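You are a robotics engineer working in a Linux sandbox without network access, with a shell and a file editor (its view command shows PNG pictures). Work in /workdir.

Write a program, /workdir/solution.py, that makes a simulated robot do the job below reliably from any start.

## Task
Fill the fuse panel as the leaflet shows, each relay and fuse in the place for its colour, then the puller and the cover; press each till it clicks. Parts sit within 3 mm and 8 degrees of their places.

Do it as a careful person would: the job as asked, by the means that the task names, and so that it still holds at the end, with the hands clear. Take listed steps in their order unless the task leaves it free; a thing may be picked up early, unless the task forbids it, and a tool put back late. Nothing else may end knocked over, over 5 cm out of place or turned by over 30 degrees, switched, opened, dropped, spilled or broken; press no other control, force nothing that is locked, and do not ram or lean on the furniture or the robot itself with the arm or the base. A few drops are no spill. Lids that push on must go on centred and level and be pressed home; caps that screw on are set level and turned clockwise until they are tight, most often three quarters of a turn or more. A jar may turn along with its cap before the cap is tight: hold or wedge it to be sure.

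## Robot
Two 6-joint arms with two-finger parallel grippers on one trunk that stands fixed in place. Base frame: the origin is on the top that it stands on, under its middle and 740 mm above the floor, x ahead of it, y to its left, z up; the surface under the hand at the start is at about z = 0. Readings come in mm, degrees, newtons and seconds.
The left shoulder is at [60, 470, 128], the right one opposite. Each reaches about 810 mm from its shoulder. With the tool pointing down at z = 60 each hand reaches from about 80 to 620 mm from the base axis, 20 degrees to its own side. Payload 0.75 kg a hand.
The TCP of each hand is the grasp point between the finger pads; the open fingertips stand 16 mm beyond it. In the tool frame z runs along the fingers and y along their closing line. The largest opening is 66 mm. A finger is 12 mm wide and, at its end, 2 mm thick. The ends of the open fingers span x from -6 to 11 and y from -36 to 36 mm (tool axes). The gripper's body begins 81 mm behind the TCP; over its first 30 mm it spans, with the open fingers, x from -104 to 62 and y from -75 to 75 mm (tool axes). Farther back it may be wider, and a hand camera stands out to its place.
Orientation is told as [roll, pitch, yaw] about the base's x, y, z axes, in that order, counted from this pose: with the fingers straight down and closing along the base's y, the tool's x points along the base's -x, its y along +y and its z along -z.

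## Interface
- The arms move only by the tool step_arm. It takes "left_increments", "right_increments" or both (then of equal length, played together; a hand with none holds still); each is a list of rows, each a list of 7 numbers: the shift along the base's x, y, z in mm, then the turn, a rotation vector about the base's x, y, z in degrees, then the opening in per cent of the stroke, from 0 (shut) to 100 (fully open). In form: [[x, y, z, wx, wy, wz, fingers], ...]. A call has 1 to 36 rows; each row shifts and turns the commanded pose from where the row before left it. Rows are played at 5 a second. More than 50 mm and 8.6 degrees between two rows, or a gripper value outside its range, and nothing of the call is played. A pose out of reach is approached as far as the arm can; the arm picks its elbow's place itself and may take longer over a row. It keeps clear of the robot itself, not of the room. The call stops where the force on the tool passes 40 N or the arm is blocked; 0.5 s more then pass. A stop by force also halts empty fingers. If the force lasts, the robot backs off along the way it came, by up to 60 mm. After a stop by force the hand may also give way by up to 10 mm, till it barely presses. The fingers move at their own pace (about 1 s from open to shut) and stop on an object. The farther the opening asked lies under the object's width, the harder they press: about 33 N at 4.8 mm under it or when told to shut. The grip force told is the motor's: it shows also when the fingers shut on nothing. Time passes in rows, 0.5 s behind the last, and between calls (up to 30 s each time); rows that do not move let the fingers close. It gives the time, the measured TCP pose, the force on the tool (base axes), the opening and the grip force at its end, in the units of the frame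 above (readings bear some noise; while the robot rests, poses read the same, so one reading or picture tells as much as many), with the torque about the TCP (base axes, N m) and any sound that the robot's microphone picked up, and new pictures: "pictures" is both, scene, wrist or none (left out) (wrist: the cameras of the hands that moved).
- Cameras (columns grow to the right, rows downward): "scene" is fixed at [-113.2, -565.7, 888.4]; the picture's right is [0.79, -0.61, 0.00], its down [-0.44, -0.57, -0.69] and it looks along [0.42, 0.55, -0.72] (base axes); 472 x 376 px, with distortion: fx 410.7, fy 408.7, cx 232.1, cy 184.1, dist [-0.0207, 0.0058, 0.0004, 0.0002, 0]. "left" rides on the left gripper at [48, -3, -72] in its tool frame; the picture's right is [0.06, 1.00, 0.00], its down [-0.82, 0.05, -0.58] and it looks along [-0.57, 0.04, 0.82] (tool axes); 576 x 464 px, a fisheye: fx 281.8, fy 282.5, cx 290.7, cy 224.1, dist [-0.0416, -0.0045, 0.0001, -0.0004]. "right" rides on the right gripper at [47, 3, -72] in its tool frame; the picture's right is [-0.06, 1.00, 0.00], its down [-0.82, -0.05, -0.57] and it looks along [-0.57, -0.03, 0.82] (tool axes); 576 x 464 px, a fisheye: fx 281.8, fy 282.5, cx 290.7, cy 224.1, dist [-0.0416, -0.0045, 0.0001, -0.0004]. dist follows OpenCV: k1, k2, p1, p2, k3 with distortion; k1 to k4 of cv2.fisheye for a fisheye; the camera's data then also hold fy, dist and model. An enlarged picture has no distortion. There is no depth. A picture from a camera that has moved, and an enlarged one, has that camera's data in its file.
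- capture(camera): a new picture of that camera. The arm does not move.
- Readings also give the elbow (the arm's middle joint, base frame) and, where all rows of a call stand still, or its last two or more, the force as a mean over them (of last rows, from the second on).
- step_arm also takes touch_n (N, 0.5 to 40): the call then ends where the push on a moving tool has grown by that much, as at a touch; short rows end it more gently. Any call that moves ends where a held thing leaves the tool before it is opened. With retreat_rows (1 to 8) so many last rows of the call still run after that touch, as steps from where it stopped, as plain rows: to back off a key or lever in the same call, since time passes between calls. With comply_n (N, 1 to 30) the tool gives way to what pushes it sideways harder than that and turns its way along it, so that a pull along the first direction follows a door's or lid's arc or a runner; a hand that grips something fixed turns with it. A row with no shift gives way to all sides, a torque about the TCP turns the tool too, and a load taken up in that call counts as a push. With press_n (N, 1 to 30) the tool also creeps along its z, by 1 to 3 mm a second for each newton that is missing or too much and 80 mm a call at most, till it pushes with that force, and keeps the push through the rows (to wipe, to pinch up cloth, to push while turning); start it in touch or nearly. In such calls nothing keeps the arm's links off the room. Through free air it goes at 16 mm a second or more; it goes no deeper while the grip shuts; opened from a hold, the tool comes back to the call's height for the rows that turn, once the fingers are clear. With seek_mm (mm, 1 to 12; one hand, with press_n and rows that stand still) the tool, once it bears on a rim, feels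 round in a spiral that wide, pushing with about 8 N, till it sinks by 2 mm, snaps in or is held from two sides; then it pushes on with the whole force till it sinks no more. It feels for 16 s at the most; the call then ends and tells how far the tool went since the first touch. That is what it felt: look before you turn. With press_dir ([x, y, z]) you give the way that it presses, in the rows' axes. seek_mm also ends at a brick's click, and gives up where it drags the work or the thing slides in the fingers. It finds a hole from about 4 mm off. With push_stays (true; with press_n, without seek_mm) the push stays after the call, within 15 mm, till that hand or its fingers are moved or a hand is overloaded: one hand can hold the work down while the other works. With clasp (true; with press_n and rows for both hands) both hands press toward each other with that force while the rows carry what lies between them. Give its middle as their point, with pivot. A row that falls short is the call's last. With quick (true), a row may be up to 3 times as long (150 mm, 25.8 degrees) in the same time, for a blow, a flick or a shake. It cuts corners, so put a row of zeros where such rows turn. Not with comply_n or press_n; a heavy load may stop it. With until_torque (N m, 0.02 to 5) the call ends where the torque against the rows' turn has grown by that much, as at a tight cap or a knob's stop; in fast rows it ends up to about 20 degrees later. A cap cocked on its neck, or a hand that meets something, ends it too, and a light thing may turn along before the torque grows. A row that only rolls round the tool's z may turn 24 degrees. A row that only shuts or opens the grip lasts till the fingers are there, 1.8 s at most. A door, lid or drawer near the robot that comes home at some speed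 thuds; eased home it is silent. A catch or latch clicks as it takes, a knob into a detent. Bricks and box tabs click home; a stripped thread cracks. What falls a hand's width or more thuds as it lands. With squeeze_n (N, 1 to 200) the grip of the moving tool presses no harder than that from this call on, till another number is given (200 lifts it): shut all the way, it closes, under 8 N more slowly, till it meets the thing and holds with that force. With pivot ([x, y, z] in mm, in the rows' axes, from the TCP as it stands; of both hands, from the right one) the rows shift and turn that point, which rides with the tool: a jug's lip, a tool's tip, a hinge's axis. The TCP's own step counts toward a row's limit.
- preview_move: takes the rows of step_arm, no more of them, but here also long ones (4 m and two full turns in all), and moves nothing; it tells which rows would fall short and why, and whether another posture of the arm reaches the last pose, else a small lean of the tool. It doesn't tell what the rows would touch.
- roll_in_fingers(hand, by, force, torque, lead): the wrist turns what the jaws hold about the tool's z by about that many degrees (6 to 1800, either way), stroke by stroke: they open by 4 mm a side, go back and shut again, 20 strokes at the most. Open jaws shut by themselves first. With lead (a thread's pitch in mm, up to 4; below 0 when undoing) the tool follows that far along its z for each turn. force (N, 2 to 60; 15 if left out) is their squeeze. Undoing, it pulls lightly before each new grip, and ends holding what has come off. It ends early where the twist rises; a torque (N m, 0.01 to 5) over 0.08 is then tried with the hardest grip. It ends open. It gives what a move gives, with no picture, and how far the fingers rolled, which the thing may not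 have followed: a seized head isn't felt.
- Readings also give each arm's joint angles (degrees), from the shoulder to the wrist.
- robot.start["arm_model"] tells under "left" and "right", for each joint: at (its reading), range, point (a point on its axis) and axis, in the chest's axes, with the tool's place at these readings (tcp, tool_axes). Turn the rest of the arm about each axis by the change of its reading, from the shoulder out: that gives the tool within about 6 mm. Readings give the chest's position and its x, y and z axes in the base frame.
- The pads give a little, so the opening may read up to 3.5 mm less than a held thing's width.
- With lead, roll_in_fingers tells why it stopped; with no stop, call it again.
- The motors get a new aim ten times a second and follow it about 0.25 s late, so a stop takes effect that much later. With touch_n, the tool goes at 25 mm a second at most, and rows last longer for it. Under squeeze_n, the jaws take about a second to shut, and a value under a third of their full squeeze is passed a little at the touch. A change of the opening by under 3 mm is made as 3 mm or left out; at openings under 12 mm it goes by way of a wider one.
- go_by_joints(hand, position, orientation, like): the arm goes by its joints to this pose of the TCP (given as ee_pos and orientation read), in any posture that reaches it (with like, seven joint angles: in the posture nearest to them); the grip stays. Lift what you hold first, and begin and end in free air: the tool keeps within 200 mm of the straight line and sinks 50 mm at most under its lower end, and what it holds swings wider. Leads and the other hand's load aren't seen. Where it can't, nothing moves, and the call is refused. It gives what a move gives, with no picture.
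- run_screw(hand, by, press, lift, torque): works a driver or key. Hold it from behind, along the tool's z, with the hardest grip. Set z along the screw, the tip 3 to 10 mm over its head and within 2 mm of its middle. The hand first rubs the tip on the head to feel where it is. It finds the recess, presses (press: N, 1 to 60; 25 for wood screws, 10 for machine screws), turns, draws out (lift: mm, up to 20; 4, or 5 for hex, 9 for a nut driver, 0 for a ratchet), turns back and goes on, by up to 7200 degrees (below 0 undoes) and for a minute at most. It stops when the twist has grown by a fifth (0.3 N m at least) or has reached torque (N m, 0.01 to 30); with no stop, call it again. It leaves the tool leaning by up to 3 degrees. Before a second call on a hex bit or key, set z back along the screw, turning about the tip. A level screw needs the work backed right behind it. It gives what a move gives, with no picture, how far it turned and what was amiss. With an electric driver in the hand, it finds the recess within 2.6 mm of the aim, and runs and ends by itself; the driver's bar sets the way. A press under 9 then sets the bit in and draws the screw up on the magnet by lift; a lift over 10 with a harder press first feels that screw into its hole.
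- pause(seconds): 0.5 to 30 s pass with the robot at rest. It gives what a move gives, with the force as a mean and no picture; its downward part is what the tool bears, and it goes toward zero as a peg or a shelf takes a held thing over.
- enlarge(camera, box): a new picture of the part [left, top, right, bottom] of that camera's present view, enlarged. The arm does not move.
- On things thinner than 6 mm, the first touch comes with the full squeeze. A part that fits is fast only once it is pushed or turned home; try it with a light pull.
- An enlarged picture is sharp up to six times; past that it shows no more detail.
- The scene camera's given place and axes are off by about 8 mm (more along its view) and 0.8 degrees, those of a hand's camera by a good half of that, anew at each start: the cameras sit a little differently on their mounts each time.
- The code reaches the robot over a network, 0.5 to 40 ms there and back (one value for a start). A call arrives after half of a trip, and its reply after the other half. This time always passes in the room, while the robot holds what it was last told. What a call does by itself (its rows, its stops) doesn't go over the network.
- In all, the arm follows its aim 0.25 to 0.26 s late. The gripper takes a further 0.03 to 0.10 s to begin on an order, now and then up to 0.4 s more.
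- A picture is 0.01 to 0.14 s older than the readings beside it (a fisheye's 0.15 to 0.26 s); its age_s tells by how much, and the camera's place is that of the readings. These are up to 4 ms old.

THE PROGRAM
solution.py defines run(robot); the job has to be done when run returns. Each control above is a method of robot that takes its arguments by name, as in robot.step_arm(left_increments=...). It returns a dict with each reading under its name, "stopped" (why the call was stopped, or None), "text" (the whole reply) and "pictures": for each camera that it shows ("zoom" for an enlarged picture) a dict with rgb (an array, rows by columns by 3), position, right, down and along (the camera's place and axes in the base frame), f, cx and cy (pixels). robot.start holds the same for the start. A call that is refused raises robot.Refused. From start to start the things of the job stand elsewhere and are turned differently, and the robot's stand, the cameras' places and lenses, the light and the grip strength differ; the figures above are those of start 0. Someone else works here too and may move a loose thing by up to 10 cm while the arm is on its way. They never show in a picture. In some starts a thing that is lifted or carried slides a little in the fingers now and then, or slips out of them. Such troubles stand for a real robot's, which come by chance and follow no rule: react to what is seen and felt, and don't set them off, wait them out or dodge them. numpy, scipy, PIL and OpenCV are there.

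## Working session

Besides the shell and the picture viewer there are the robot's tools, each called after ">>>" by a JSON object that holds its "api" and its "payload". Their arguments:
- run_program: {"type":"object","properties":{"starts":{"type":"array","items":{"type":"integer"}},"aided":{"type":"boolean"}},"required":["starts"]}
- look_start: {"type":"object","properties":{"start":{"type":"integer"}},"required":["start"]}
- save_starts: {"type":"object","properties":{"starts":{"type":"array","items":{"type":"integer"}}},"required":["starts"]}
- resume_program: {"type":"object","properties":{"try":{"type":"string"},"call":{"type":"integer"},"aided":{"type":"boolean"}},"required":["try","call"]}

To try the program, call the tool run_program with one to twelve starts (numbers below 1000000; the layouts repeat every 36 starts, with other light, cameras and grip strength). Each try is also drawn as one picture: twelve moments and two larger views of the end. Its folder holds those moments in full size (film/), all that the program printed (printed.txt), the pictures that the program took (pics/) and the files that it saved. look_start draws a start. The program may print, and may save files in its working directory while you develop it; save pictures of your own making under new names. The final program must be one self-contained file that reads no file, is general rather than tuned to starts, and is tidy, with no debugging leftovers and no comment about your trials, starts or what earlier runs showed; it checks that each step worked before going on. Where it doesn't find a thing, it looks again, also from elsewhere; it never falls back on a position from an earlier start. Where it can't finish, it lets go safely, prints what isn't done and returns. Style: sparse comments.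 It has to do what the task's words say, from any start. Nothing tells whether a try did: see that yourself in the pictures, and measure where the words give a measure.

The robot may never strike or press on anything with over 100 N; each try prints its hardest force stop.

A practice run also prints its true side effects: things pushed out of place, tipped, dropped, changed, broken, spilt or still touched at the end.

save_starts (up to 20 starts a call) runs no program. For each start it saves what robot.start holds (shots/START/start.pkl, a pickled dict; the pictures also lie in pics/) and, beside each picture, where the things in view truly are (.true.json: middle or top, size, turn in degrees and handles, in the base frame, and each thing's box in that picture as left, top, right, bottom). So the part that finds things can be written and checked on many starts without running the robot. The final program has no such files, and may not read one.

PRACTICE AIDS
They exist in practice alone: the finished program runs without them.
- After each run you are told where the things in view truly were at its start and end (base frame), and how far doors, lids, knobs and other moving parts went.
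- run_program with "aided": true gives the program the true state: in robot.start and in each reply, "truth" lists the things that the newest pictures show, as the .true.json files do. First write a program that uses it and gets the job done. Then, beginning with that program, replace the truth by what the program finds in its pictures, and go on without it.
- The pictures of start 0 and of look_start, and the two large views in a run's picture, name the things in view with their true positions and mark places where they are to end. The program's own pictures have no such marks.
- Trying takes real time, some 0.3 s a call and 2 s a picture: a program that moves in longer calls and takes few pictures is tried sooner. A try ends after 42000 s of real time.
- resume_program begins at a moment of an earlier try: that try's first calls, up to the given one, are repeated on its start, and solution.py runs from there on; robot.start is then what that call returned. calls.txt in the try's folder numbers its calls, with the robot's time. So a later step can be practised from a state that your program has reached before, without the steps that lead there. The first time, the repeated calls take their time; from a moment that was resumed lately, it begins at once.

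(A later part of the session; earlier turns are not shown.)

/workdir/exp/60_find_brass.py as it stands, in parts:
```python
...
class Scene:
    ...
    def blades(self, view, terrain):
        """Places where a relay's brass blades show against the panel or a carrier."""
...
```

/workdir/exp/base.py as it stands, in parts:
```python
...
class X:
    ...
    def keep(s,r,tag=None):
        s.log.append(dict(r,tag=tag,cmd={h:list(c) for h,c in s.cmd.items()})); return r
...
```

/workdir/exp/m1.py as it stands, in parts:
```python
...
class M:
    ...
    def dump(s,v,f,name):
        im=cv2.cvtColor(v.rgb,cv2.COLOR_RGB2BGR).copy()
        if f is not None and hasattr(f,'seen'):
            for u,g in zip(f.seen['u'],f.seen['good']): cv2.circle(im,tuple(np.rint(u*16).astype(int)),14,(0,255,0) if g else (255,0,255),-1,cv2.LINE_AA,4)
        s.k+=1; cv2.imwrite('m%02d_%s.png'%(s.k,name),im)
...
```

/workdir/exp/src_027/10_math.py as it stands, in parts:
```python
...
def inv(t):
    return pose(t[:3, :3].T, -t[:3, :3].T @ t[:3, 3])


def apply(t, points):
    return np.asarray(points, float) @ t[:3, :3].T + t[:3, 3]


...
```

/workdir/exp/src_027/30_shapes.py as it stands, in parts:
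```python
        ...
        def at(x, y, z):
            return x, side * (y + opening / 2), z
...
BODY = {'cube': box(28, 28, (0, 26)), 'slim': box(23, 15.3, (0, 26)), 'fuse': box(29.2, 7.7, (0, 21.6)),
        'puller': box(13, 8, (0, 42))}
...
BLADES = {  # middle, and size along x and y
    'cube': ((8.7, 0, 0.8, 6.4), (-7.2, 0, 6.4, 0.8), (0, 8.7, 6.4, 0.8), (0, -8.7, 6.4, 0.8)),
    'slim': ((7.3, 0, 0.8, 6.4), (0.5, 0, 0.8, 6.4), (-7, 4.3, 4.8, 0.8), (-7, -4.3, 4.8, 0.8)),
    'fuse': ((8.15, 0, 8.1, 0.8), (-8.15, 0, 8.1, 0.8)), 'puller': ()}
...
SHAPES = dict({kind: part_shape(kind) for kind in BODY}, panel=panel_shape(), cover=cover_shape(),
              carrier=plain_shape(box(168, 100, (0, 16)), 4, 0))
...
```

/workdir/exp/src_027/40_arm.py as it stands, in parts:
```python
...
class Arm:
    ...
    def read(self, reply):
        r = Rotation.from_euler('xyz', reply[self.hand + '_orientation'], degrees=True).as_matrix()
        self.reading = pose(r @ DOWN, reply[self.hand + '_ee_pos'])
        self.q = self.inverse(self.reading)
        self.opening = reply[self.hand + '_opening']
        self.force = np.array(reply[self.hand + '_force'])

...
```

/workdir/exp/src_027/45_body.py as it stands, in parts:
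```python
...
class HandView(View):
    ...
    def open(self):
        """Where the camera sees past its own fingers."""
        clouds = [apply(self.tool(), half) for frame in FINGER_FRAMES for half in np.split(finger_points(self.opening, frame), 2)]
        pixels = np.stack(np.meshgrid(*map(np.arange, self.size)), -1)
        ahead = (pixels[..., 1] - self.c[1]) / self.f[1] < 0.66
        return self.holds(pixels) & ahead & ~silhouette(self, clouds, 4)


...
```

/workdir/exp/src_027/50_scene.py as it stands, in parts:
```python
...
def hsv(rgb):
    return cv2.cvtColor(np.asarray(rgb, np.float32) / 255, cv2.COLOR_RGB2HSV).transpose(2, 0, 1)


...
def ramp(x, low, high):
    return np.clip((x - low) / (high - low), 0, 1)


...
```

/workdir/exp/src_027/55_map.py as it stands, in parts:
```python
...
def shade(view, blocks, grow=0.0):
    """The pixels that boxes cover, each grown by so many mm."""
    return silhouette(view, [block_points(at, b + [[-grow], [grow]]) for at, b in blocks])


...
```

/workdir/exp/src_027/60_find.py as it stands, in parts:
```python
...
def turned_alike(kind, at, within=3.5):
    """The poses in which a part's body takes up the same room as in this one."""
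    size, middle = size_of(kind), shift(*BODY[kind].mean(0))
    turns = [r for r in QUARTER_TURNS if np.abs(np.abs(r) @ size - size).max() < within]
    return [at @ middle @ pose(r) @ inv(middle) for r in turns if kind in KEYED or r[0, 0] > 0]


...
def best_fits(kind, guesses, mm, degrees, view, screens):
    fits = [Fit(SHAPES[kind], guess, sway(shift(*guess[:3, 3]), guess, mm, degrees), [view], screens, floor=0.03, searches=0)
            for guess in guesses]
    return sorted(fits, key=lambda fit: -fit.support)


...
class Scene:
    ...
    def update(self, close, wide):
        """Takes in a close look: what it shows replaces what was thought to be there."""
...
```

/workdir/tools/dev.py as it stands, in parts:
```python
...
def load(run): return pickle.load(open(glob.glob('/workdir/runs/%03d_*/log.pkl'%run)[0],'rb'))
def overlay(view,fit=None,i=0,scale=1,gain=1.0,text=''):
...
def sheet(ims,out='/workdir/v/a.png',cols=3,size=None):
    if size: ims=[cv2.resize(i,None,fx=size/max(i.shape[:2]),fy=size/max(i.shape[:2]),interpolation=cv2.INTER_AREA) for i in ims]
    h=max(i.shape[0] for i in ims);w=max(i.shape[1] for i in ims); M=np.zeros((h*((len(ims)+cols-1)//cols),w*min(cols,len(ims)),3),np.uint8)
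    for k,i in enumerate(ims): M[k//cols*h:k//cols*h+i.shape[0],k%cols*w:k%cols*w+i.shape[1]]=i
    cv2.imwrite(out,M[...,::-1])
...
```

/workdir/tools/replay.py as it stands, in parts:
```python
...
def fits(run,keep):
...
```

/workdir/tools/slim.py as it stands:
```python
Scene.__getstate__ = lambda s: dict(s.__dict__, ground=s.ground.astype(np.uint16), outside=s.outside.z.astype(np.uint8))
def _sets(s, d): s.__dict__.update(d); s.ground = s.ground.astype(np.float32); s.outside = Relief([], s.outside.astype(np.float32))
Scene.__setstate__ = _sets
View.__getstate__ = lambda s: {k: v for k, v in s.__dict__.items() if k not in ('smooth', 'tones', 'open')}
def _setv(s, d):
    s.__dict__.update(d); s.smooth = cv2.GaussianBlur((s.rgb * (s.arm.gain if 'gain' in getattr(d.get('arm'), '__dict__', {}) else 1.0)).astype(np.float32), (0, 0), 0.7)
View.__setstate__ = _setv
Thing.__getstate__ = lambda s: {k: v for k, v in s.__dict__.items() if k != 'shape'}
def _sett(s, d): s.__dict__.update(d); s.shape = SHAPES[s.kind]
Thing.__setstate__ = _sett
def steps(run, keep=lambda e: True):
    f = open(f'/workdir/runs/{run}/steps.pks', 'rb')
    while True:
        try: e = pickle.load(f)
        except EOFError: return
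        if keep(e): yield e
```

```bash
cd /workdir; cat src/45_body* src/80_job*
```

```text
RUN_UP = np.array([0.5, 0.6, 0.6, 0.8, 0.8, 1.0]) * DEG


class HandView(View):
    def __init__(self, picture, arm):
        super().__init__(picture, arm.true() @ arm.mount, arm.gain)
        self.arm, self.q, self.opening = arm, arm.q, arm.opening

    def tool(self):
        return self.at @ inv(self.arm.mount)

    def fingers(self):
        return placed(self.tool(), finger_solids(self.opening))

    def open(self):
        """Where the camera sees past its own fingers."""
        clouds = [apply(self.tool(), half) for frame in FINGER_FRAMES for half in np.split(finger_points(self.opening, frame), 2)]
        pixels = np.stack(np.meshgrid(*map(np.arange, self.size)), -1)
        ahead = (pixels[..., 1] - self.c[1]) / self.f[1] < 0.66
        return self.holds(pixels) & ahead & ~silhouette(self, clouds, 4)


class Body:
    """The robot's controls, in terms of joint paths and views."""

    def __init__(self, robot):
        self.robot, self.reply, self.still = robot, robot.start, True
        self.arms, self.heard = [Arm(robot.start, hand) for hand in HANDS], []

    def take(self, reply, still=False):
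        self.reply = reply
        for arm in self.arms:
            arm.read(reply)
        self.still = still
        self.heard += [str(reply['heard'])] if reply.get('heard') else []
        return reply

    def glide(self, arm, q, sides=None):
        """A short move by the joints, which ends more exactly than rows do; gives the reason if stopped."""
        aim = arm.lead(q, sides_of(q - arm.q) if sides is None else sides)
        tool = arm.chain(aim)[0]
        orientation = Rotation.from_matrix(tool[:3, :3] @ DOWN).as_euler('xyz', degrees=True)
        try:
            reply = self.robot.go_by_joints(hand=arm.hand, position=tool[:3, 3].tolist(), orientation=orientation.tolist(),
                                            like=self.reply[arm.hand + '_joint angles'])
            arm.aim = aim
        except self.robot.Refused:
            reply = self.robot.step_arm(**{arm.hand + '_increments': arm.rows([aim, aim])})
        return self.take(reply)['stopped']

    def play(self, paths, rest=0, **options):
        """Moves arms along their joint paths; gives the reason if that was cut short."""
        aims = {}
        for arm, path in paths.items():
            steps = np.diff([arm.q, *path], axis=0)
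            sides = np.sign(steps) * np.abs(sides_of(np.abs(steps).sum(0)))
            aims[arm] = [arm.lead(q, s) for q, s in zip(path, sides)]
        return self.send(aims, rest, **options)

    def send(self, aims, rest=0, **options):
        rows = {arm: arm.rows(aims[arm]) for arm in aims}
        count = max(map(len, rows.values())) + rest
        for arm in aims:
            rows[arm] += [[0] * 6 + [100 * arm.grip / FULL_OPENING]] * (count - len(rows[arm]))
        for i in range(0, count, 36):
            moves = {arm.hand + '_increments': r[i:i + 36] for arm, r in rows.items()}
            reply = self.take(self.robot.step_arm(**moves, **options), rest > 0)
            reason = reply['stopped'] or next((key for key in reply if 'reach' in key), None)
            if not reason and i + 36 >= count and max(np.abs(arm.aim - arm.q).max() for arm in aims) > 12 * DEG:
                reason = 'did not get there'
            if reason:
                for arm in aims:
                    arm.aim = arm.q
                    self.glide(arm, arm.q)
                return reason
        return None

    def line_up(self, arm, tool, goal, within, tries=4):
        """Brings the tool exactly to a pose, each joint coming from the side that the stroke to the goal goes on with."""
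        q = arm.solve(tool)
        stroke = arm.solve(goal) - q
        sides = np.where(np.abs(stroke) > 0.1 * DEG, np.sign(stroke), np.where(q > arm.q, 1, -1))
        run_up = np.abs(stroke) * 8 / np.linalg.norm(goal[:3, 3] - tool[:3, 3])
        for _ in range(tries):
            stopped = self.play({arm: [q - sides * np.maximum(run_up, RUN_UP)]}) or self.glide(arm, q, sides)
            miss = twist(inv(tool @ shift(z=25)) @ arm.true() @ shift(z=25))
            if stopped or np.linalg.norm([*miss[:2], min(miss[2], 0)]) > 8:
                raise Trouble(f'something is in the way of the {arm.hand} hand')
            arm.learn(sides)
            if np.linalg.norm(miss * [1, 1, 0.5, 25, 25, 25]) < within:
                break
        return miss

    def push(self, arm, q, force):
        """Leans the aim down from q by what the joints give under this force."""
        return self.send({arm: [arm.lead(q, 0) - force * arm.jacobian(q)[2] / STIFFNESS]}, rest=1)

    def grip(self, arm, opening, **options):
        arm.grip = opening
        self.take(self.robot.step_arm(**{arm.hand + '_increments': [[0] * 6 + [100 * opening / FULL_OPENING]]}, **options), True)

    def look(self, arm, points=None):
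        """A view from the hand's camera; with points, an enlarged one that shows them."""
        if not self.still:
            self.take(self.robot.pause(seconds=0.5), True)
        if points is None:
            return HandView(self.robot.capture(camera=arm.hand)['pictures'][arm.hand], arm)
        arm.lens.at = arm.true() @ arm.mount
        pixels = arm.lens.project(points)
        low, high = pixels.min(0), pixels.max(0)
        half = np.clip((high - low).max() / 2, 48, 230)
        middle = np.clip((low + high) / 2, half, arm.lens.size - half)
        frame = [int(round(v)) for v in np.r_[middle - half, middle + half]]
        return HandView(self.robot.enlarge(camera=arm.hand, box=frame)['pictures']['zoom'], arm)


# ---------------------------------------------------------------- getting about and looking

SURVEY = (  # x, y, z, heading, slant of the left and the right hand
    ((360, 470, 280, 10, -10), (360, -150, 250, 15, -3)), ((170, 310, 280, 0, -15), (170, -90, 280, -5, -10)),
    ((380, 330, 280, 25, -10), (260, -220, 280, 0, -10)), ((360, 150, 250, -15, -3), (170, -310, 280, 0, -15)),
    ((170, 90, 280, 5, -10), (380, -330, 280, -25, -10)))


class Explorer:
    """Moves the hands through free air and keeps the scene up to date."""

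    def __init__(self, robot):
        self.body, self.scene = Body(robot), Scene()
        self.arms, self.sights, self.hold, self.surveys = self.body.arms, [], None, 0
        for arm in self.arms:
            view = HandView(robot.start['pictures'][arm.hand], arm)
            view.at = arm.mount
            fit = Fit(finger_shape(FULL_OPENING), np.eye(4), sway(arm.mount, np.eye(4), [3, 3, 5], [.3, .3, .5]), [view], floor=0.03)
            if fit.share > 0.6:
                arm.mount = inv(fit.at) @ arm.mount
            self.body.glide(arm, arm.q)

    def other(self, arm):
        return self.arms[arm is self.arms[0]]

    def holds(self, arm):
        return self.hold is not None and self.hold.arm is arm

    def move(self, arm, path, rest=0):
        stopped = self.body.play({arm: path}, rest)
        if self.holds(arm) and arm.opening < 3:
            raise Trouble(f'the {self.hold.thing} slipped out of the {arm.hand} hand')
        if stopped:
            raise Trouble(f'the {arm.hand} hand was stopped: {stopped}')

    def go(self, arm, tool, rest=0):
        """To a pose in free air, above whatever lies between."""
        points = hand_points(max(arm.grip, arm.opening))
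        if self.holds(arm):
            points = np.r_[points, self.hold.points()]
        self.move(arm, route(arm, tool, self.scene.relief(), points), rest)

    def lift(self, arm, by, rest=0):
        self.move(arm, arm.line(arm.true(raised(arm, arm.true(), arm.true()[2, 3] + by)), 14), rest)

    def park(self, arm):
        arm.correct()
        tool = upright(260, np.sign(arm.shoulder[1]) * 330, 200)
        if np.linalg.norm(arm.true()[:3, 3] - tool[:3, 3]) > 25:
            self.go(arm, tool)

    def sight(self, view, guess, cov, least=300):
        """Fits the panel in a view; if that is good, keeps it for the calibration and gives the panel's seeming pose."""
        screens, veiled = view.fingers(), self.holds(view.arm) and self.hold.kind == 'cover'
        if self.holds(view.arm):
            screens += placed(view.tool() @ self.hold.at, self.hold.thing.shape.solids)
        fit = Fit(self.scene.face, guess, cov, [view], screens)
        if fit.share < (0.5 if veiled else 0.64) or fit.count < least:
            return None
        if self.scene.panel is None:
            self.sights.append((view.arm, view.q, inv(fit.at) @ view.tool(), fit.cov))
        return fit.at

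    def register(self, view, mm=3.0, degrees=0.8):
        """Corrects the view and its arm by the panel, if enough of that shows."""
        arm, tool, panel = view.arm, view.tool(), self.scene.panel.at
        seen = self.sight(view, panel, sway(tool, panel, mm, degrees), 120)
        if seen is not None:
            arm.correct(view.q, panel @ inv(seen) @ tool)
            view.at = arm.true(view.q) @ arm.mount
        return seen is not None

    def survey(self):
        """Looks over the whole bench, from other places each time."""
        body, scene, views = self.body, self.scene, []
        if self.surveys > 4:
            raise Unfinished('not all things are to be found')
        aside = np.array([[0, 0, 0, 0, 0], [-25, 20, -20, 20, 12], [-15, -25, -35, -20, 5]][self.surveys % 3])
        self.surveys += 1
        for arm in self.arms:
            if scene.panel:
                self.park(arm)
            arm.grip = FULL_OPENING
        body.play({arm: arm.line(shift(z=np.clip(240 - arm.true()[2, 3], 0, 60)) @ arm.true()) for arm in self.arms})
        for pair in SURVEY:
            body.play({arm: arm.swing(arm.solve(upright(*p + aside))) for arm, p in zip(self.arms, pair)}, rest=1)
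            views += [body.look(arm) for arm in self.arms]
        if scene.panel is None:
            views += self.find_panel(views)
        for view in views:
            view.at = view.arm.true(view.q) @ view.arm.mount
        scene.map(views, [arm.shoulder for arm in self.arms])
        for arm in self.arms:
            self.park(arm)

    def find_panel(self, views):
        """Places the panel and calibrates both arms on it; gives the further views that this took."""
        def spot(view):
            guess = spot_panel(view, view.tool())
            return guess and self.sight(view, *guess)

        found = [at for at in map(spot, views) if at is not None]
        if not found:
            raise Trouble('the panel is not in sight')
        panel, more = calibrate(self.arms, self.sights, flat(found[0])), []
        for arm, side in zip(self.arms, (1, -1)):
            other = self.other(arm)
            self.body.play({other: other.swing(other.solve(upright(260, -side * 330, 250)))})
            for dx, heading, slant in ((-70, -40 * side, 10), (10, 10 * side, -5), (-30, -80 * side, 5)):
                tools = [upright(panel[0, 3] + dx, panel[1, 3] + side * dy, 175, heading, slant) for dy in range(20, 250, 20)]
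                tools = [tool for tool in tools if arm.room(tool) > 6]
                if tools:
                    self.body.play({arm: arm.swing(arm.solve(tools[0]))}, rest=1)
                    more.append(self.body.look(arm))
                    self.sight(more[-1], panel, sway(more[-1].tool(), panel, 5, 1.5))
        self.scene.panel = Thing('panel', 'black', calibrate(self.arms, self.sights, panel))
        return more

    def examine(self, thing):
        """Looks closely at a thing and what lies around it, from a new side."""
        scene, cover = self.scene, thing.kind == 'cover'
        place, relief = thing.middle() + [0, 0, 35 * cover], scene.relief(thing)
        options = [(arm, *vantage(arm, place, 250 if cover else 200, relief, thing.sights)) for arm in self.arms]
        arm, tool, _ = min(options, key=lambda option: option[2] + np.linalg.norm(option[0].shoulder - place) / 200)
        thing.sights.append(tool[:3, :3] @ SIGHT)
        self.park(self.other(arm))
        arm.correct()
        arm.grip = FULL_OPENING
        self.go(arm, tool, rest=1)
        wide = self.body.look(arm)
        self.register(wide)
        if cover:
            fit = fit_cover(thing.at, wide)
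            scene.cover = Thing('cover', 'clear', flat(fit.at)) if fit.share > 0.68 else find_cover([wide], True)
            if scene.cover:
                scene.cover.merit, scene.cover.fresh = fit.share, fit.share > 0.68
                scene.cover.sights, scene.cover.shunned = thing.sights, thing.shunned
        else:
            scene.update(self.body.look(arm, place + corners(box(115, 115, 10))), wide)

    def locate(self, kind, colour, seat):
        """A loose thing of this colour that has just been seen well."""
        def doubt(thing):
            trouble = len(thing.shunned) + len(thing.sights) * (not thing.sure)
            return trouble - 2 * thing.fresh * thing.sure - 4 * min(thing.merit, 0.55) + thing.middle()[1] * seat[1, 3] / 1e5

        for _ in range(30):
            things = [thing for thing in (self.scene.cover, *self.scene.loose) if thing and thing.colour == colour]
            things = [thing for thing in things if len(thing.sights) < 3 or (thing.sure and kind != 'cover') or thing.merit > 0.5]
            if not things:
                self.survey()
                continue
            thing = min(things, key=doubt)
            if thing.fresh and (thing.sure or len(thing.sights) >= 3):
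                thing.sure = True
                return thing
            self.examine(thing)
        raise Trouble(f'the {colour} {kind} is not to be made out')
```

```bash
cd /workdir; cat > exp/b1.py <<'E'
exec(open('/workdir/tools/replay.py').read())
L=fits('027_start37',lambda e:e['n'] in (40,48,50,53,66))
for e in L:
    v=e['view']; print(e['n'],e['who'],e['share'])
    F=best_fits('cube',turned_alike('cube',e['at']),1,2,v,e['screens'])
    print('  ',[(np.round(e['at'][:3,:3].T@f.at[:3,2]).astype(int).tolist(),round(f.support,1),round(f.share,2)) for f in F[:9]])
E
python3 exp/b1.py
```

```text
40 behold 0.8173374613003096
   [([0, 0, -1], np.float64(58.0), np.float64(0.95)), ([0, 0, 1], np.float64(56.5), np.float64(0.81)), ([0, 0, -1], np.float64(52.0), np.float64(0.88)), ([0, 0, -1], np.float64(50.8), np.float64(0.83)), ([0, 0, -1], np.float64(48.4), np.float64(0.82)), ([0, 0, 1], np.float64(47.5), np.float64(0.82)), ([0, 0, 1], np.float64(47.4), np.float64(0.81)), ([0, 0, 1], np.float64(41.9), np.float64(0.68)), ([-1, 0, 0], np.float64(28.5), np.float64(0.69))]
48 look_in_hand 0.7620192307692307
   [([0, 0, -1], np.float64(66.1), np.float64(0.9)), ([0, 0, 1], np.float64(64.4), np.float64(0.76)), ([0, 0, -1], np.float64(63.5), np.float64(0.85)), ([0, 0, -1], np.float64(59.3), np.float64(0.82)), ([0, 0, -1], np.float64(59.2), np.float64(0.8)), ([0, 0, 1], np.float64(57.1), np.float64(0.7)), ([0, 0, 1], np.float64(56.8), np.float64(0.73)), ([0, 0, 1], np.float64(56.6), np.float64(0.71)), ([0, 1, 0], np.float64(22.5), np.float64(0.6))]
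50 look_in_hand 0.8647342995169082
   [([0, 0, -1], np.float64(74.4), np.float64(0.97)), ([0, 0, -1], np.float64(72.7), np.float64(0.94)), ([0, 0, 1], np.float64(72.2), np.float64(0.86)), ([0, 0, -1], np.float64(69.7), np.float64(0.91)), ([0, 0, -1], np.float64(69.3), np.float64(0.92)), ([0, 0, 1], np.float64(69.2), np.float64(0.83)), ([0, 0, 1], np.float64(67.6), np.float64(0.79)), ([0, 0, 1], np.float64(66.6), np.float64(0.81)), ([-1, 0, 0], np.float64(24.9), np.float64(0.67))]
53 hand_over 0.9002932551319648
   [([0, 0, -1], np.float64(70.5), np.float64(0.95)), ([0, 0, -1], np.float64(65.0), np.float64(0.95)), ([0, 0, 1], np.float64(64.6), np.float64(0.89)), ([0, 0, -1], np.float64(63.7), np.float64(0.94)), ([0, 0, 1], np.float64(62.7), np.float64(0.92)), ([0, 0, 1], np.float64(61.5), np.float64(0.91)), ([0, 0, -1], np.float64(60.9), np.float64(0.93)), ([0, 0, 1], np.float64(60.2), np.float64(0.83)), ([0, 1, 0], np.float64(37.2), np.float64(0.75))]
66 look_in_hand 0.8835443037974684
   [([0, 1, 0], np.float64(77.9), np.float64(0.94)), ([0, 0, -1], np.float64(76.9), np.float64(0.93)), ([0, 0, 1], np.float64(72.1), np.float64(0.92)), ([0, 0, -1], np.float64(72.1), np.float64(0.93)), ([0, 0, -1], np.float64(71.3), np.float64(0.92)), ([0, 0, 1], np.float64(70.5), np.float64(0.88)), ([0, 0, 1], np.float64(70.3), np.float64(0.91)), ([0, 0, -1], np.float64(69.5), np.float64(0.92)), ([0, 0, 1], np.float64(68.7), np.float64(0.85))]
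```

```bash
cd /workdir; cat src/55_map*; cat > exp/b2.py <<'E'
exec(open('/workdir/tools/replay.py').read())
import os
out=open('/workdir/exp/blades.pks','wb'); n=0
for r in sorted(glob.glob('/workdir/runs/*/fits.pks')):
    run_=r.split('/')[-2]
    try: L=fits(run_,lambda e:e['kind'] in ('cube','slim','fuse') and e['who'] in ('behold','look_in_hand','hand_over'))
    except Exception as x: print(run_,x); continue
    prev=None; k=0
    for e in L:
        first=prev is not None and prev['who']=='behold' and e['who']=='look_in_hand' and e['kind']==prev['kind']
        if e['share']>0.6 and (e['kind']!='fuse' and (e['who']!='look_in_hand' or first or prev['who']=='hand_over') or (first and (k:=k+1)%3==0)):
            e['first']=first; v=e.pop('view'); e['jpg']=cv2.imencode('.png',v.rgb)[1]; v.rgb=None
            d={k_:x for k_,x in v.__dict__.items() if k_ not in ('smooth','tones','open','rgb','arm')}; d['gain']=v.arm.gain; d['mount']=v.arm.mount
            e['vd']=d; pickle.dump(e,out); n+=1
        prev=e
    print(run_,n,flush=True)
E
python3 exp/b2.py 2>&1 | tail -3; ls -la exp/blades.pks
```

```text
# ---------------------------------------------------------------- what stands in the way

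CORNER, EXTENT, CELL = np.array([-80, -740]), np.array([840, 1520]), 4
LEAFLET_SLOPE = np.tan(60 * DEG)


def wireframe(vertices, step):
    """Points along the edges of a convex solid."""
    pairs = {pair for face in ConvexHull(vertices).simplices for pair in itertools.combinations(sorted(face), 2)}
    return np.concatenate([np.linspace(vertices[i], vertices[j], int(np.linalg.norm(vertices[i] - vertices[j]) / step) + 2)
                           for i, j in sorted(pairs)])


def thinned(points, step):
    return points[np.unique(np.rint(points / step), axis=0, return_index=True)[1]]


CUBE_FRAME = wireframe(corners(box((0, 1), (0, 1), (0, 1))), 0.1)
FINGER_FRAMES = [wireframe(FINGER, 2), wireframe(KNUCKLE, 6)]
FINGER_POINTS = np.concatenate([thinned(FINGER_FRAMES[0][FINGER_FRAMES[0][:, 2] > -8], 1.5),
                                thinned(np.concatenate(FINGER_FRAMES), 6)])
PALM_POINTS = thinned(np.concatenate([wireframe(corners(b + [[-4], [4]]), 12) for b in PALM]), 9)
PALM_POINTS = PALM_POINTS[PALM_POINTS[:, 2] > -160]


def finger_points(opening, points=FINGER_POINTS):
    return np.concatenate([(points + [0, opening / 2, 0]) * [1, side, 1] for side in (1, -1)])


def hand_points(opening):
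    return np.concatenate([finger_points(opening), PALM_POINTS])


def carried(tools, points):
    """The points as each of the poses holds them."""
    tools = np.asarray(tools, np.float32)
    return np.asarray(points, np.float32) @ tools[..., :3, :3].swapaxes(-1, -2) + tools[..., None, :3, 3]


def block_points(at, b):
    return apply(at, b[0] + CUBE_FRAME * (b[1] - b[0]))


def block_solids(blocks):
    return [box_planes(b) @ inv(at) for at, b in blocks]


def silhouette(view, clouds, grow=0):
    """The pixels that convex clouds of points cover."""
    mask = np.zeros(view.rgb.shape[:2], np.uint8)
    for points in clouds:
        points = points[apply(inv(view.at), points)[:, 2] > 4]
        if len(points) > 2:
            hull = cv2.convexHull(np.clip(view.project(points) * 4, -30000, 30000).astype(np.int32))
            cv2.fillConvexPoly(mask, hull, 1, shift=2)
    return cv2.dilate(mask, np.ones((2 * grow + 1,) * 2, np.uint8)) > 0


def shade(view, blocks, grow=0.0):
    """The pixels that boxes cover, each grown by so many mm."""
    return silhouette(view, [block_points(at, b + [[-grow], [grow]]) for at, b in blocks])


def grid(z):
    x, y = np.meshgrid(*(c + np.arange(CELL / 2, e, CELL) for c, e in zip(CORNER, EXTENT)), indexing='ij')
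    return np.stack([x, y, np.full_like(x, z)], -1)


def seen_on(view, image, points):
    """The image's values at the points, zero outside it."""
    pixels = view.project(points)
    col, row = np.moveaxis(np.clip(np.rint(pixels), 0, view.size - 1).astype(int), -1, 0)
    return image[row, col] * view.holds(pixels)


def square(cells):
    return np.ones((cells, cells), np.uint8)


class Clutter:
    """Heights of unknown things: a column ends where views show the bench or a known thing behind it."""

    LEVELS = np.array([0, 12, 24, 36, 50, 65, 80, 100, 130])

    def __init__(self):
        self.clear, self.seen = np.zeros((2, len(self.LEVELS) - 1, *(EXTENT // CELL)), np.float32)

    def carve(self, view, blocks, weight=1):
        clear = (likeness(view, 'wood') > 0.5) | shade(view, blocks, 3)
        for k, z in enumerate(self.LEVELS[:-1]):
            state = seen_on(view, view.open * (1 + clear), grid(z + 1))
            self.clear[k] += weight * (state == 2)
            self.seen[k] += weight * (state > 0)

    def beyond(self):
        """Wide areas that are not bench: the floor, the leaflets, the robot's feet."""
        strange = cv2.blur((self.clear[0] <= 0.45 * self.seen[0]).astype(np.float32), (5, 5)) > 0.4
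        return cv2.morphologyEx(strange.astype(np.uint8), cv2.MORPH_OPEN, square(31)) > 0

    def heights(self, shoulders):
        """The heights of tall things and of the bench's surroundings, and the cells that these take up."""
        beyond, cells = self.beyond(), grid(0)
        x = cells[..., 0]
        leaflet = beyond & (x > 440) & (~beyond & (x > 440) & (x < 480)).any(0)
        z = self.LEVELS[np.cumprod(self.clear <= 0.26 * self.seen, 0).sum(0)].astype(np.float32)
        z = cv2.morphologyEx(z * (cv2.dilate(beyond.astype(np.uint8), square(5)) == 0), cv2.MORPH_OPEN, square(3))
        z *= cv2.dilate(cv2.erode((z >= 65).astype(np.uint8), square(5)), square(13))
        outside = cv2.erode(beyond.astype(np.uint8), square(41)) > 0
        z = np.select([leaflet, outside, beyond], [np.cumsum(leaflet, 0) * CELL * LEAFLET_SLOPE, 600, 55], z)
        foot = np.min([np.linalg.norm((cells - p)[..., :2], axis=-1) for p in shoulders], 0)
        mast = np.linalg.norm(cells, axis=-1)
        z = np.select([foot < 88, foot < 102, foot < 125, mast < 50, (mast < 75) | (x < 20)], [200, 25, 0, 600, 0], z)
        taken = np.pad((z > 0)[1:-1, 1:-1], 1, constant_values=True) | (x < 10)
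        z = cv2.dilate(z.astype(np.float32), square(3))
        return [np.kron(a, np.ones((CELL, CELL))).astype(np.float32) for a in (z, taken)]


class Relief:
    """Heights over the bench in cells of 1 mm, from boxes set on a ground."""

    def __init__(self, blocks, ground=None):
        self.z, self.widened = np.zeros(EXTENT, np.float32) if ground is None else ground.copy(), {}
        for at, b in blocks:
            ends = apply(at, corners(b))[:, :2] - CORNER
            (i0, j0), (i1, j1) = np.clip([ends.min(0), ends.max(0) + 1], 0, EXTENT).astype(int)
            x, y = np.arange(i0, i1)[:, None] + CORNER[0] + 0.5, np.arange(j0, j1) + CORNER[1] + 0.5
            low, high = -1e3, 1e3
            for a, b_, c, d in box_planes(b) @ inv(at):
                z = -(a * x + b_ * y + d) / (c if abs(c) > 1e-6 else 1e-6)
                low, high = (low, np.minimum(high, z)) if c > -1e-6 else (np.maximum(low, z), high)
            self.z[i0:i1, j0:j1] = np.maximum(self.z[i0:i1, j0:j1], np.where(high > low, high, 0))

    def under(self, points, margin=0):
        """The greatest height within the margin of each point."""
        if margin not in self.widened:
            disc = cv2.getStructuringElement(cv2.MORPH_ELLIPSE, (2 * margin + 1,) * 2)
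            self.widened[margin] = cv2.dilate(self.z, disc if margin < 8 else square(2 * margin + 1))
        i = np.clip((points[..., 0] - CORNER[0]).astype(np.int32), 0, EXTENT[0] - 1)
        j = np.clip((points[..., 1] - CORNER[1]).astype(np.int32), 0, EXTENT[1] - 1)
        return self.widened[margin][i, j]

    def gap(self, points, margin=0):
        """The least height of each cloud of points over what lies within the margin."""
        return (points[..., 2] - self.under(points, margin)).min(-1)
    if e['share']>0.6 and (e['kind']!='fuse' and (e['who']!='look_in_hand' or first or prev['who']=='hand_over') or (first and (k:=k+1)%3==0)):
                                                                                       ~~~~^^^^^^^
TypeError: 'NoneType' object is not subscriptable
-rw-r--r-- 1 agent agent 0 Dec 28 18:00 exp/blades.pks
```

```bash
cd /workdir; sed -i "s/prev=None; k=0/prev=dict(who='',kind=''); k=0/" exp/b2.py; time python3 exp/b2.py 2>&1 | tail -3; ls -la exp/blades.pks
```

```text
027_start40 624
027_start41 654
027_start42 664
-rw-r--r-- 1 agent agent 263762602 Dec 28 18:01 exp/blades.pks
real	0m30.258s
user	0m29.094s
sys	0m2.559s
```

```bash
cd /workdir; cat > exp/bl.py <<'E'
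exec(open('/workdir/tools/replay.py').read())
import types
def data(keep=lambda e:True):
    f=open('/workdir/exp/blades.pks','rb'); k=-1
    while True:
        try: e=pickle.load(f); k+=1
        except EOFError: return
        e['k']=k
        if not keep(e): continue
        v=HandView.__new__(HandView); d=e.pop('vd'); v.__dict__.update(d); v.rgb=cv2.imdecode(e.pop('jpg'),1)
        v.arm=types.SimpleNamespace(mount=d['mount'],gain=d['gain']); v.smooth=cv2.GaussianBlur((v.rgb*d['gain']).astype(np.float32),(0,0),0.7); e['view']=v
        yield e
E
cat > exp/b3.py <<'E'
exec(open('/workdir/exp/bl.py').read())
def mask(view,kind,at,grow=-0.3):
    m=shade(view,[(at,b+[[0.2],[-0.2]]) for b in SHAPES[kind].boxes[-len(BLADES[kind]):]])&view.open
    if apply(inv(at),view.at[:3,3])[2]>0: m&=~shade(view,[(at,BODY[kind])],0.5)
    return m
A=[];B=[];ims=[]
for e in data(lambda e:e['kind']!='fuse' and '27_start37' not in e['run']):
    v=e['view']; h,s,val=hsv(v.smooth); st=np.stack([h,s,val],-1)
    m=mask(v,e['kind'],e['at'])
    if m.sum()>1500: A.append(np.r_[np.median(st[m],0),e['k']])
    for g in turned_alike(e['kind'],e['at'])[::3]:
        if g[:3,2]@e['at'][:3,2]<0.5:
            m=mask(v,e['kind'],g)&~shade(v,[(e['at'],b) for b in SHAPES[e['kind']].boxes],1)
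            if m.sum()>1500: B.append(np.r_[np.median(st[m],0),e['k']])
A=np.array(A);B=np.array(B);print(len(A),len(B))
im=np.full((600,900,3),255,np.uint8)
for P,c in ((B,(200,0,0)),(A,(0,0,255))):
    for h,s,v,k in P: cv2.circle(im,(int(np.clip((h-15)*20,0,899)),int(599-s*599)),int(1+3*v),c,1)
for h in range(20,60,5): cv2.putText(im,str(h),((h-15)*20,595),0,.4,(0,0,0))
for s in range(1,10): cv2.putText(im,'.%d'%s,(0,599-s*60),0,.4,(0,0,0))
cv2.imwrite('v/a.png',im)
E
time python3 exp/b3.py
```

```text
243 1223
real	0m15.934s
user	0m15.707s
sys	0m0.643s
```

View /workdir/v/a.png

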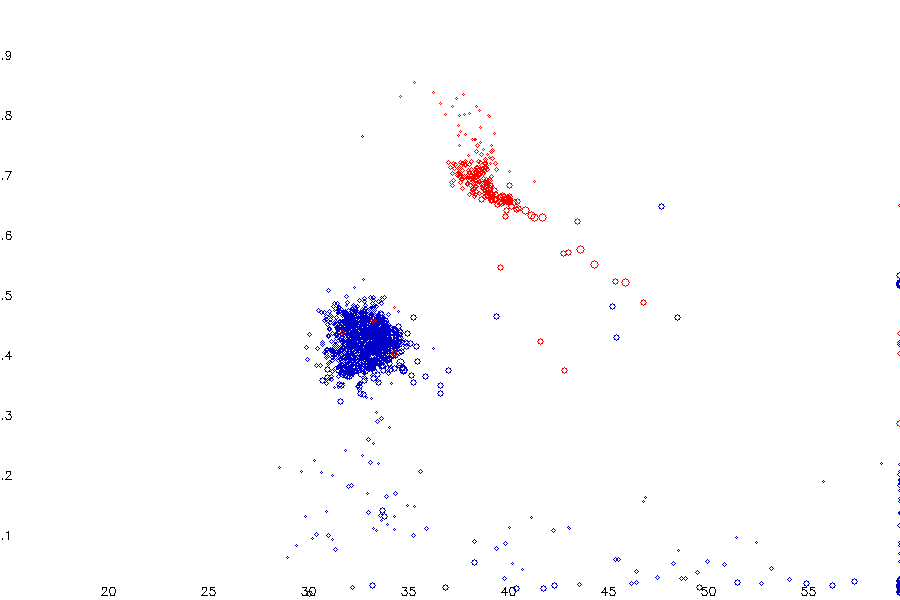

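```bash
cd /workdir; cat > exp/b4.py <<'E'
exec(open('/workdir/exp/bl.py').read())
def brass(view):
    hue,sat,value=hsv(view.smooth)
    return ramp(sat+0.022*(hue-38),0.48,0.6)*ramp(np.abs(hue-41.5),9,7)*ramp(value,0.1,0.16)
def marks(view,br,kind,at):
    m=shade(view,[(at,b) for b in SHAPES[kind].boxes[1:]])&view.open
    if apply(inv(at),view.at[:3,3])[2]>0: m&=~shade(view,[(at,BODY[kind])])
    return (br[m]-0.3).sum()*(np.linalg.norm((at-view.at)[:3,3])/view.f[0])**2
R=[]
for e in data(lambda e:e['kind']!='fuse'):
    v=e['view']; br=brass(v); kind=e['kind']
    F=best_fits(kind,turned_alike(kind,e['at']),1,2,v,e['screens'])
    S=np.array([[f.support,marks(v,br,kind,f.at),f.at[:3,2]@e['at'][:3,2]>0.7] for f in F])
    R.append((e['k'],e['run'],e['n'],e['who'],e['first'],kind,S))
pickle.dump(R,open('exp/b4.pkl','wb'))
E
time python3 exp/b4.py; cat > exp/b5.py <<'E'
import pickle,numpy as np
R=pickle.load(open('exp/b4.pkl','rb'))
for w in (0,0.1,0.25,0.5):
    o=[]
    for k,run,n,who,first,kind,S in R:
        s=S[:,0]+w*S[:,1]; ok=S[:,2]>0
        o.append(s[ok].max()-s[~ok].max() if ok.any() else 0)
    o=np.array(o); pick=np.array([(r[3]=='behold' or r[4]) for r in R]); good=np.array(['27_start37' not in r[1] for r in R])
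    print(w,'pick',np.percentile(o[pick&good],[0,2,5,25,50]).round(1),'other',np.percentile(o[~pick&good],[0,2,5,25,50]).round(1))
    if w in (0.25,):
        for i in np.argsort(o)[:45]: print('   ',R[i][:6],round(o[i],1))
E
python3 exp/b5.py
```

```text
0 pick [-30.3  -2.8   1.1   6.2  10.9] other [-1.7  5.6  7.   9.9 28.3]
0.1 pick [-37.4  -1.2   5.4  12.2  21.7] other [-0.7  8.  10.1 12.9 29.9]
0.25 pick [-50.4  -0.1  11.3  21.3  39.6] other [ 0.9 12.3 14.3 17.5 30.7]
    (202, '025_start12', 39, 'behold', False, 'cube') -50.4
    (459, '026_start48', 39, 'behold', False, 'cube') -48.1
    (203, '025_start12', 45, 'look_in_hand', True, 'cube') -46.9
    (539, '027_start37', 40, 'behold', False, 'cube') -37.9
    (540, '027_start37', 48, 'look_in_hand', True, 'cube') -37.3
    (460, '026_start48', 45, 'look_in_hand', True, 'cube') -24.1
    (542, '027_start37', 66, 'look_in_hand', False, 'cube') -16.5
    (541, '027_start37', 53, 'hand_over', False, 'cube') -15.3
    (548, '027_start37', 142, 'behold', False, 'cube') -13.9
    (547, '027_start37', 121, 'look_in_hand', True, 'cube') -11.8
    (544, '027_start37', 101, 'behold', False, 'cube') -11.3
    (543, '027_start37', 91, 'behold', False, 'cube') -10.6
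    (549, '027_start37', 152, 'behold', False, 'cube') -10.3
    (545, '027_start37', 111, 'behold', False, 'cube') -10.3
    (553, '027_start37', 196, 'behold', False, 'cube') -8.2
    (546, '027_start37', 115, 'behold', False, 'cube') -7.9
    (79, '024_start10', 305, 'look_in_hand', True, 'slim') -7.4
    (550, '027_start37', 162, 'behold', False, 'cube') -3.7
    (556, '027_start37', 236, 'behold', False, 'cube') -2.4
    (78, '024_start10', 295, 'behold', False, 'slim') -0.8
    (552, '027_start37', 173, 'look_in_hand', True, 'cube') -0.3
    (530, '027_start36', 323, 'look_in_hand', True, 'slim') 0.0
    (143, '024_start7', 40, 'behold', False, 'cube') 0.4
    (232, '025_start14', 117, 'look_in_hand', False, 'cube') 0.9
    (319, '025_start19', 195, 'behold', False, 'slim') 2.8
    (526, '027_start36', 274, 'behold', False, 'slim') 2.8
    (305, '025_start19', 40, 'behold', False, 'cube') 4.2
    (555, '027_start37', 229, 'behold', False, 'cube') 4.3
    (551, '027_start37', 167, 'behold', False, 'cube') 4.3
    (320, '025_start19', 201, 'look_in_hand', True, 'slim') 4.9
    (557, '027_start37', 242, 'behold', False, 'cube') 6.3
    (554, '027_start37', 214, 'behold', False, 'cube') 7.0
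    (502, '026_start54', 263, 'hand_over', False, 'slim') 7.2
    (86, '024_start10', 392, 'hand_over', False, 'slim') 9.8
    (26, '022_start13', 202, 'hand_over', False, 'slim') 9.8
    (532, '027_start36', 345, 'behold', False, 'slim') 10.2
    (411, '026_start39', 63, 'look_in_hand', False, 'cube') 10.7
    (529, '027_start36', 317, 'behold', False, 'slim') 11.0
    (268, '025_start17', 221, 'look_in_hand', True, 'slim') 11.2
    (601, '027_start40', 108, 'look_in_hand', True, 'cube') 11.3
    (324, '025_start19', 251, 'look_in_hand', True, 'slim') 11.4
    (524, '027_start36', 240, 'behold', False, 'slim') 11.9
    (528, '027_start36', 293, 'look_in_hand', True, 'slim') 11.9
    (144, '024_start7', 48, 'look_in_hand', True, 'cube') 12.2
    (296, '025_start18', 221, 'hand_over', False, 'slim') 12.3
0.5 pick [-71.9  -2.6  18.1  36.5  59. ] other [ 3.4 17.9 21.  24.6 32.2]
real	2m34.026s
user	2m33.560s
sys	0m0.425s
```

```bash
cd /workdir; cat > exp/b6.py <<'E'
src=open('/workdir/exp/b4.py').read().split('R=[]')[0]; exec(src)
ks=[int(a) for a in sys.argv[1:]]; ims=[]
for e in data(lambda e:e['k'] in ks):
    v=e['view']; br=brass(v); kind=e['kind']
    F=best_fits(kind,turned_alike(kind,e['at']),1,2,v,e['screens'])
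    f=max(F,key=lambda f:f.support+0.25*marks(v,br,kind,f.at))
    ims.append(overlay(v,f,text='%d %s %.0f'%(e['k'],e['run'],marks(v,br,kind,f.at))))
sheet(ims,'v/a.jpg',4,330)
E
python3 exp/b6.py 202 459 79 78 530 143 232 319 526 305 556 539
```

```text
(no output)
```

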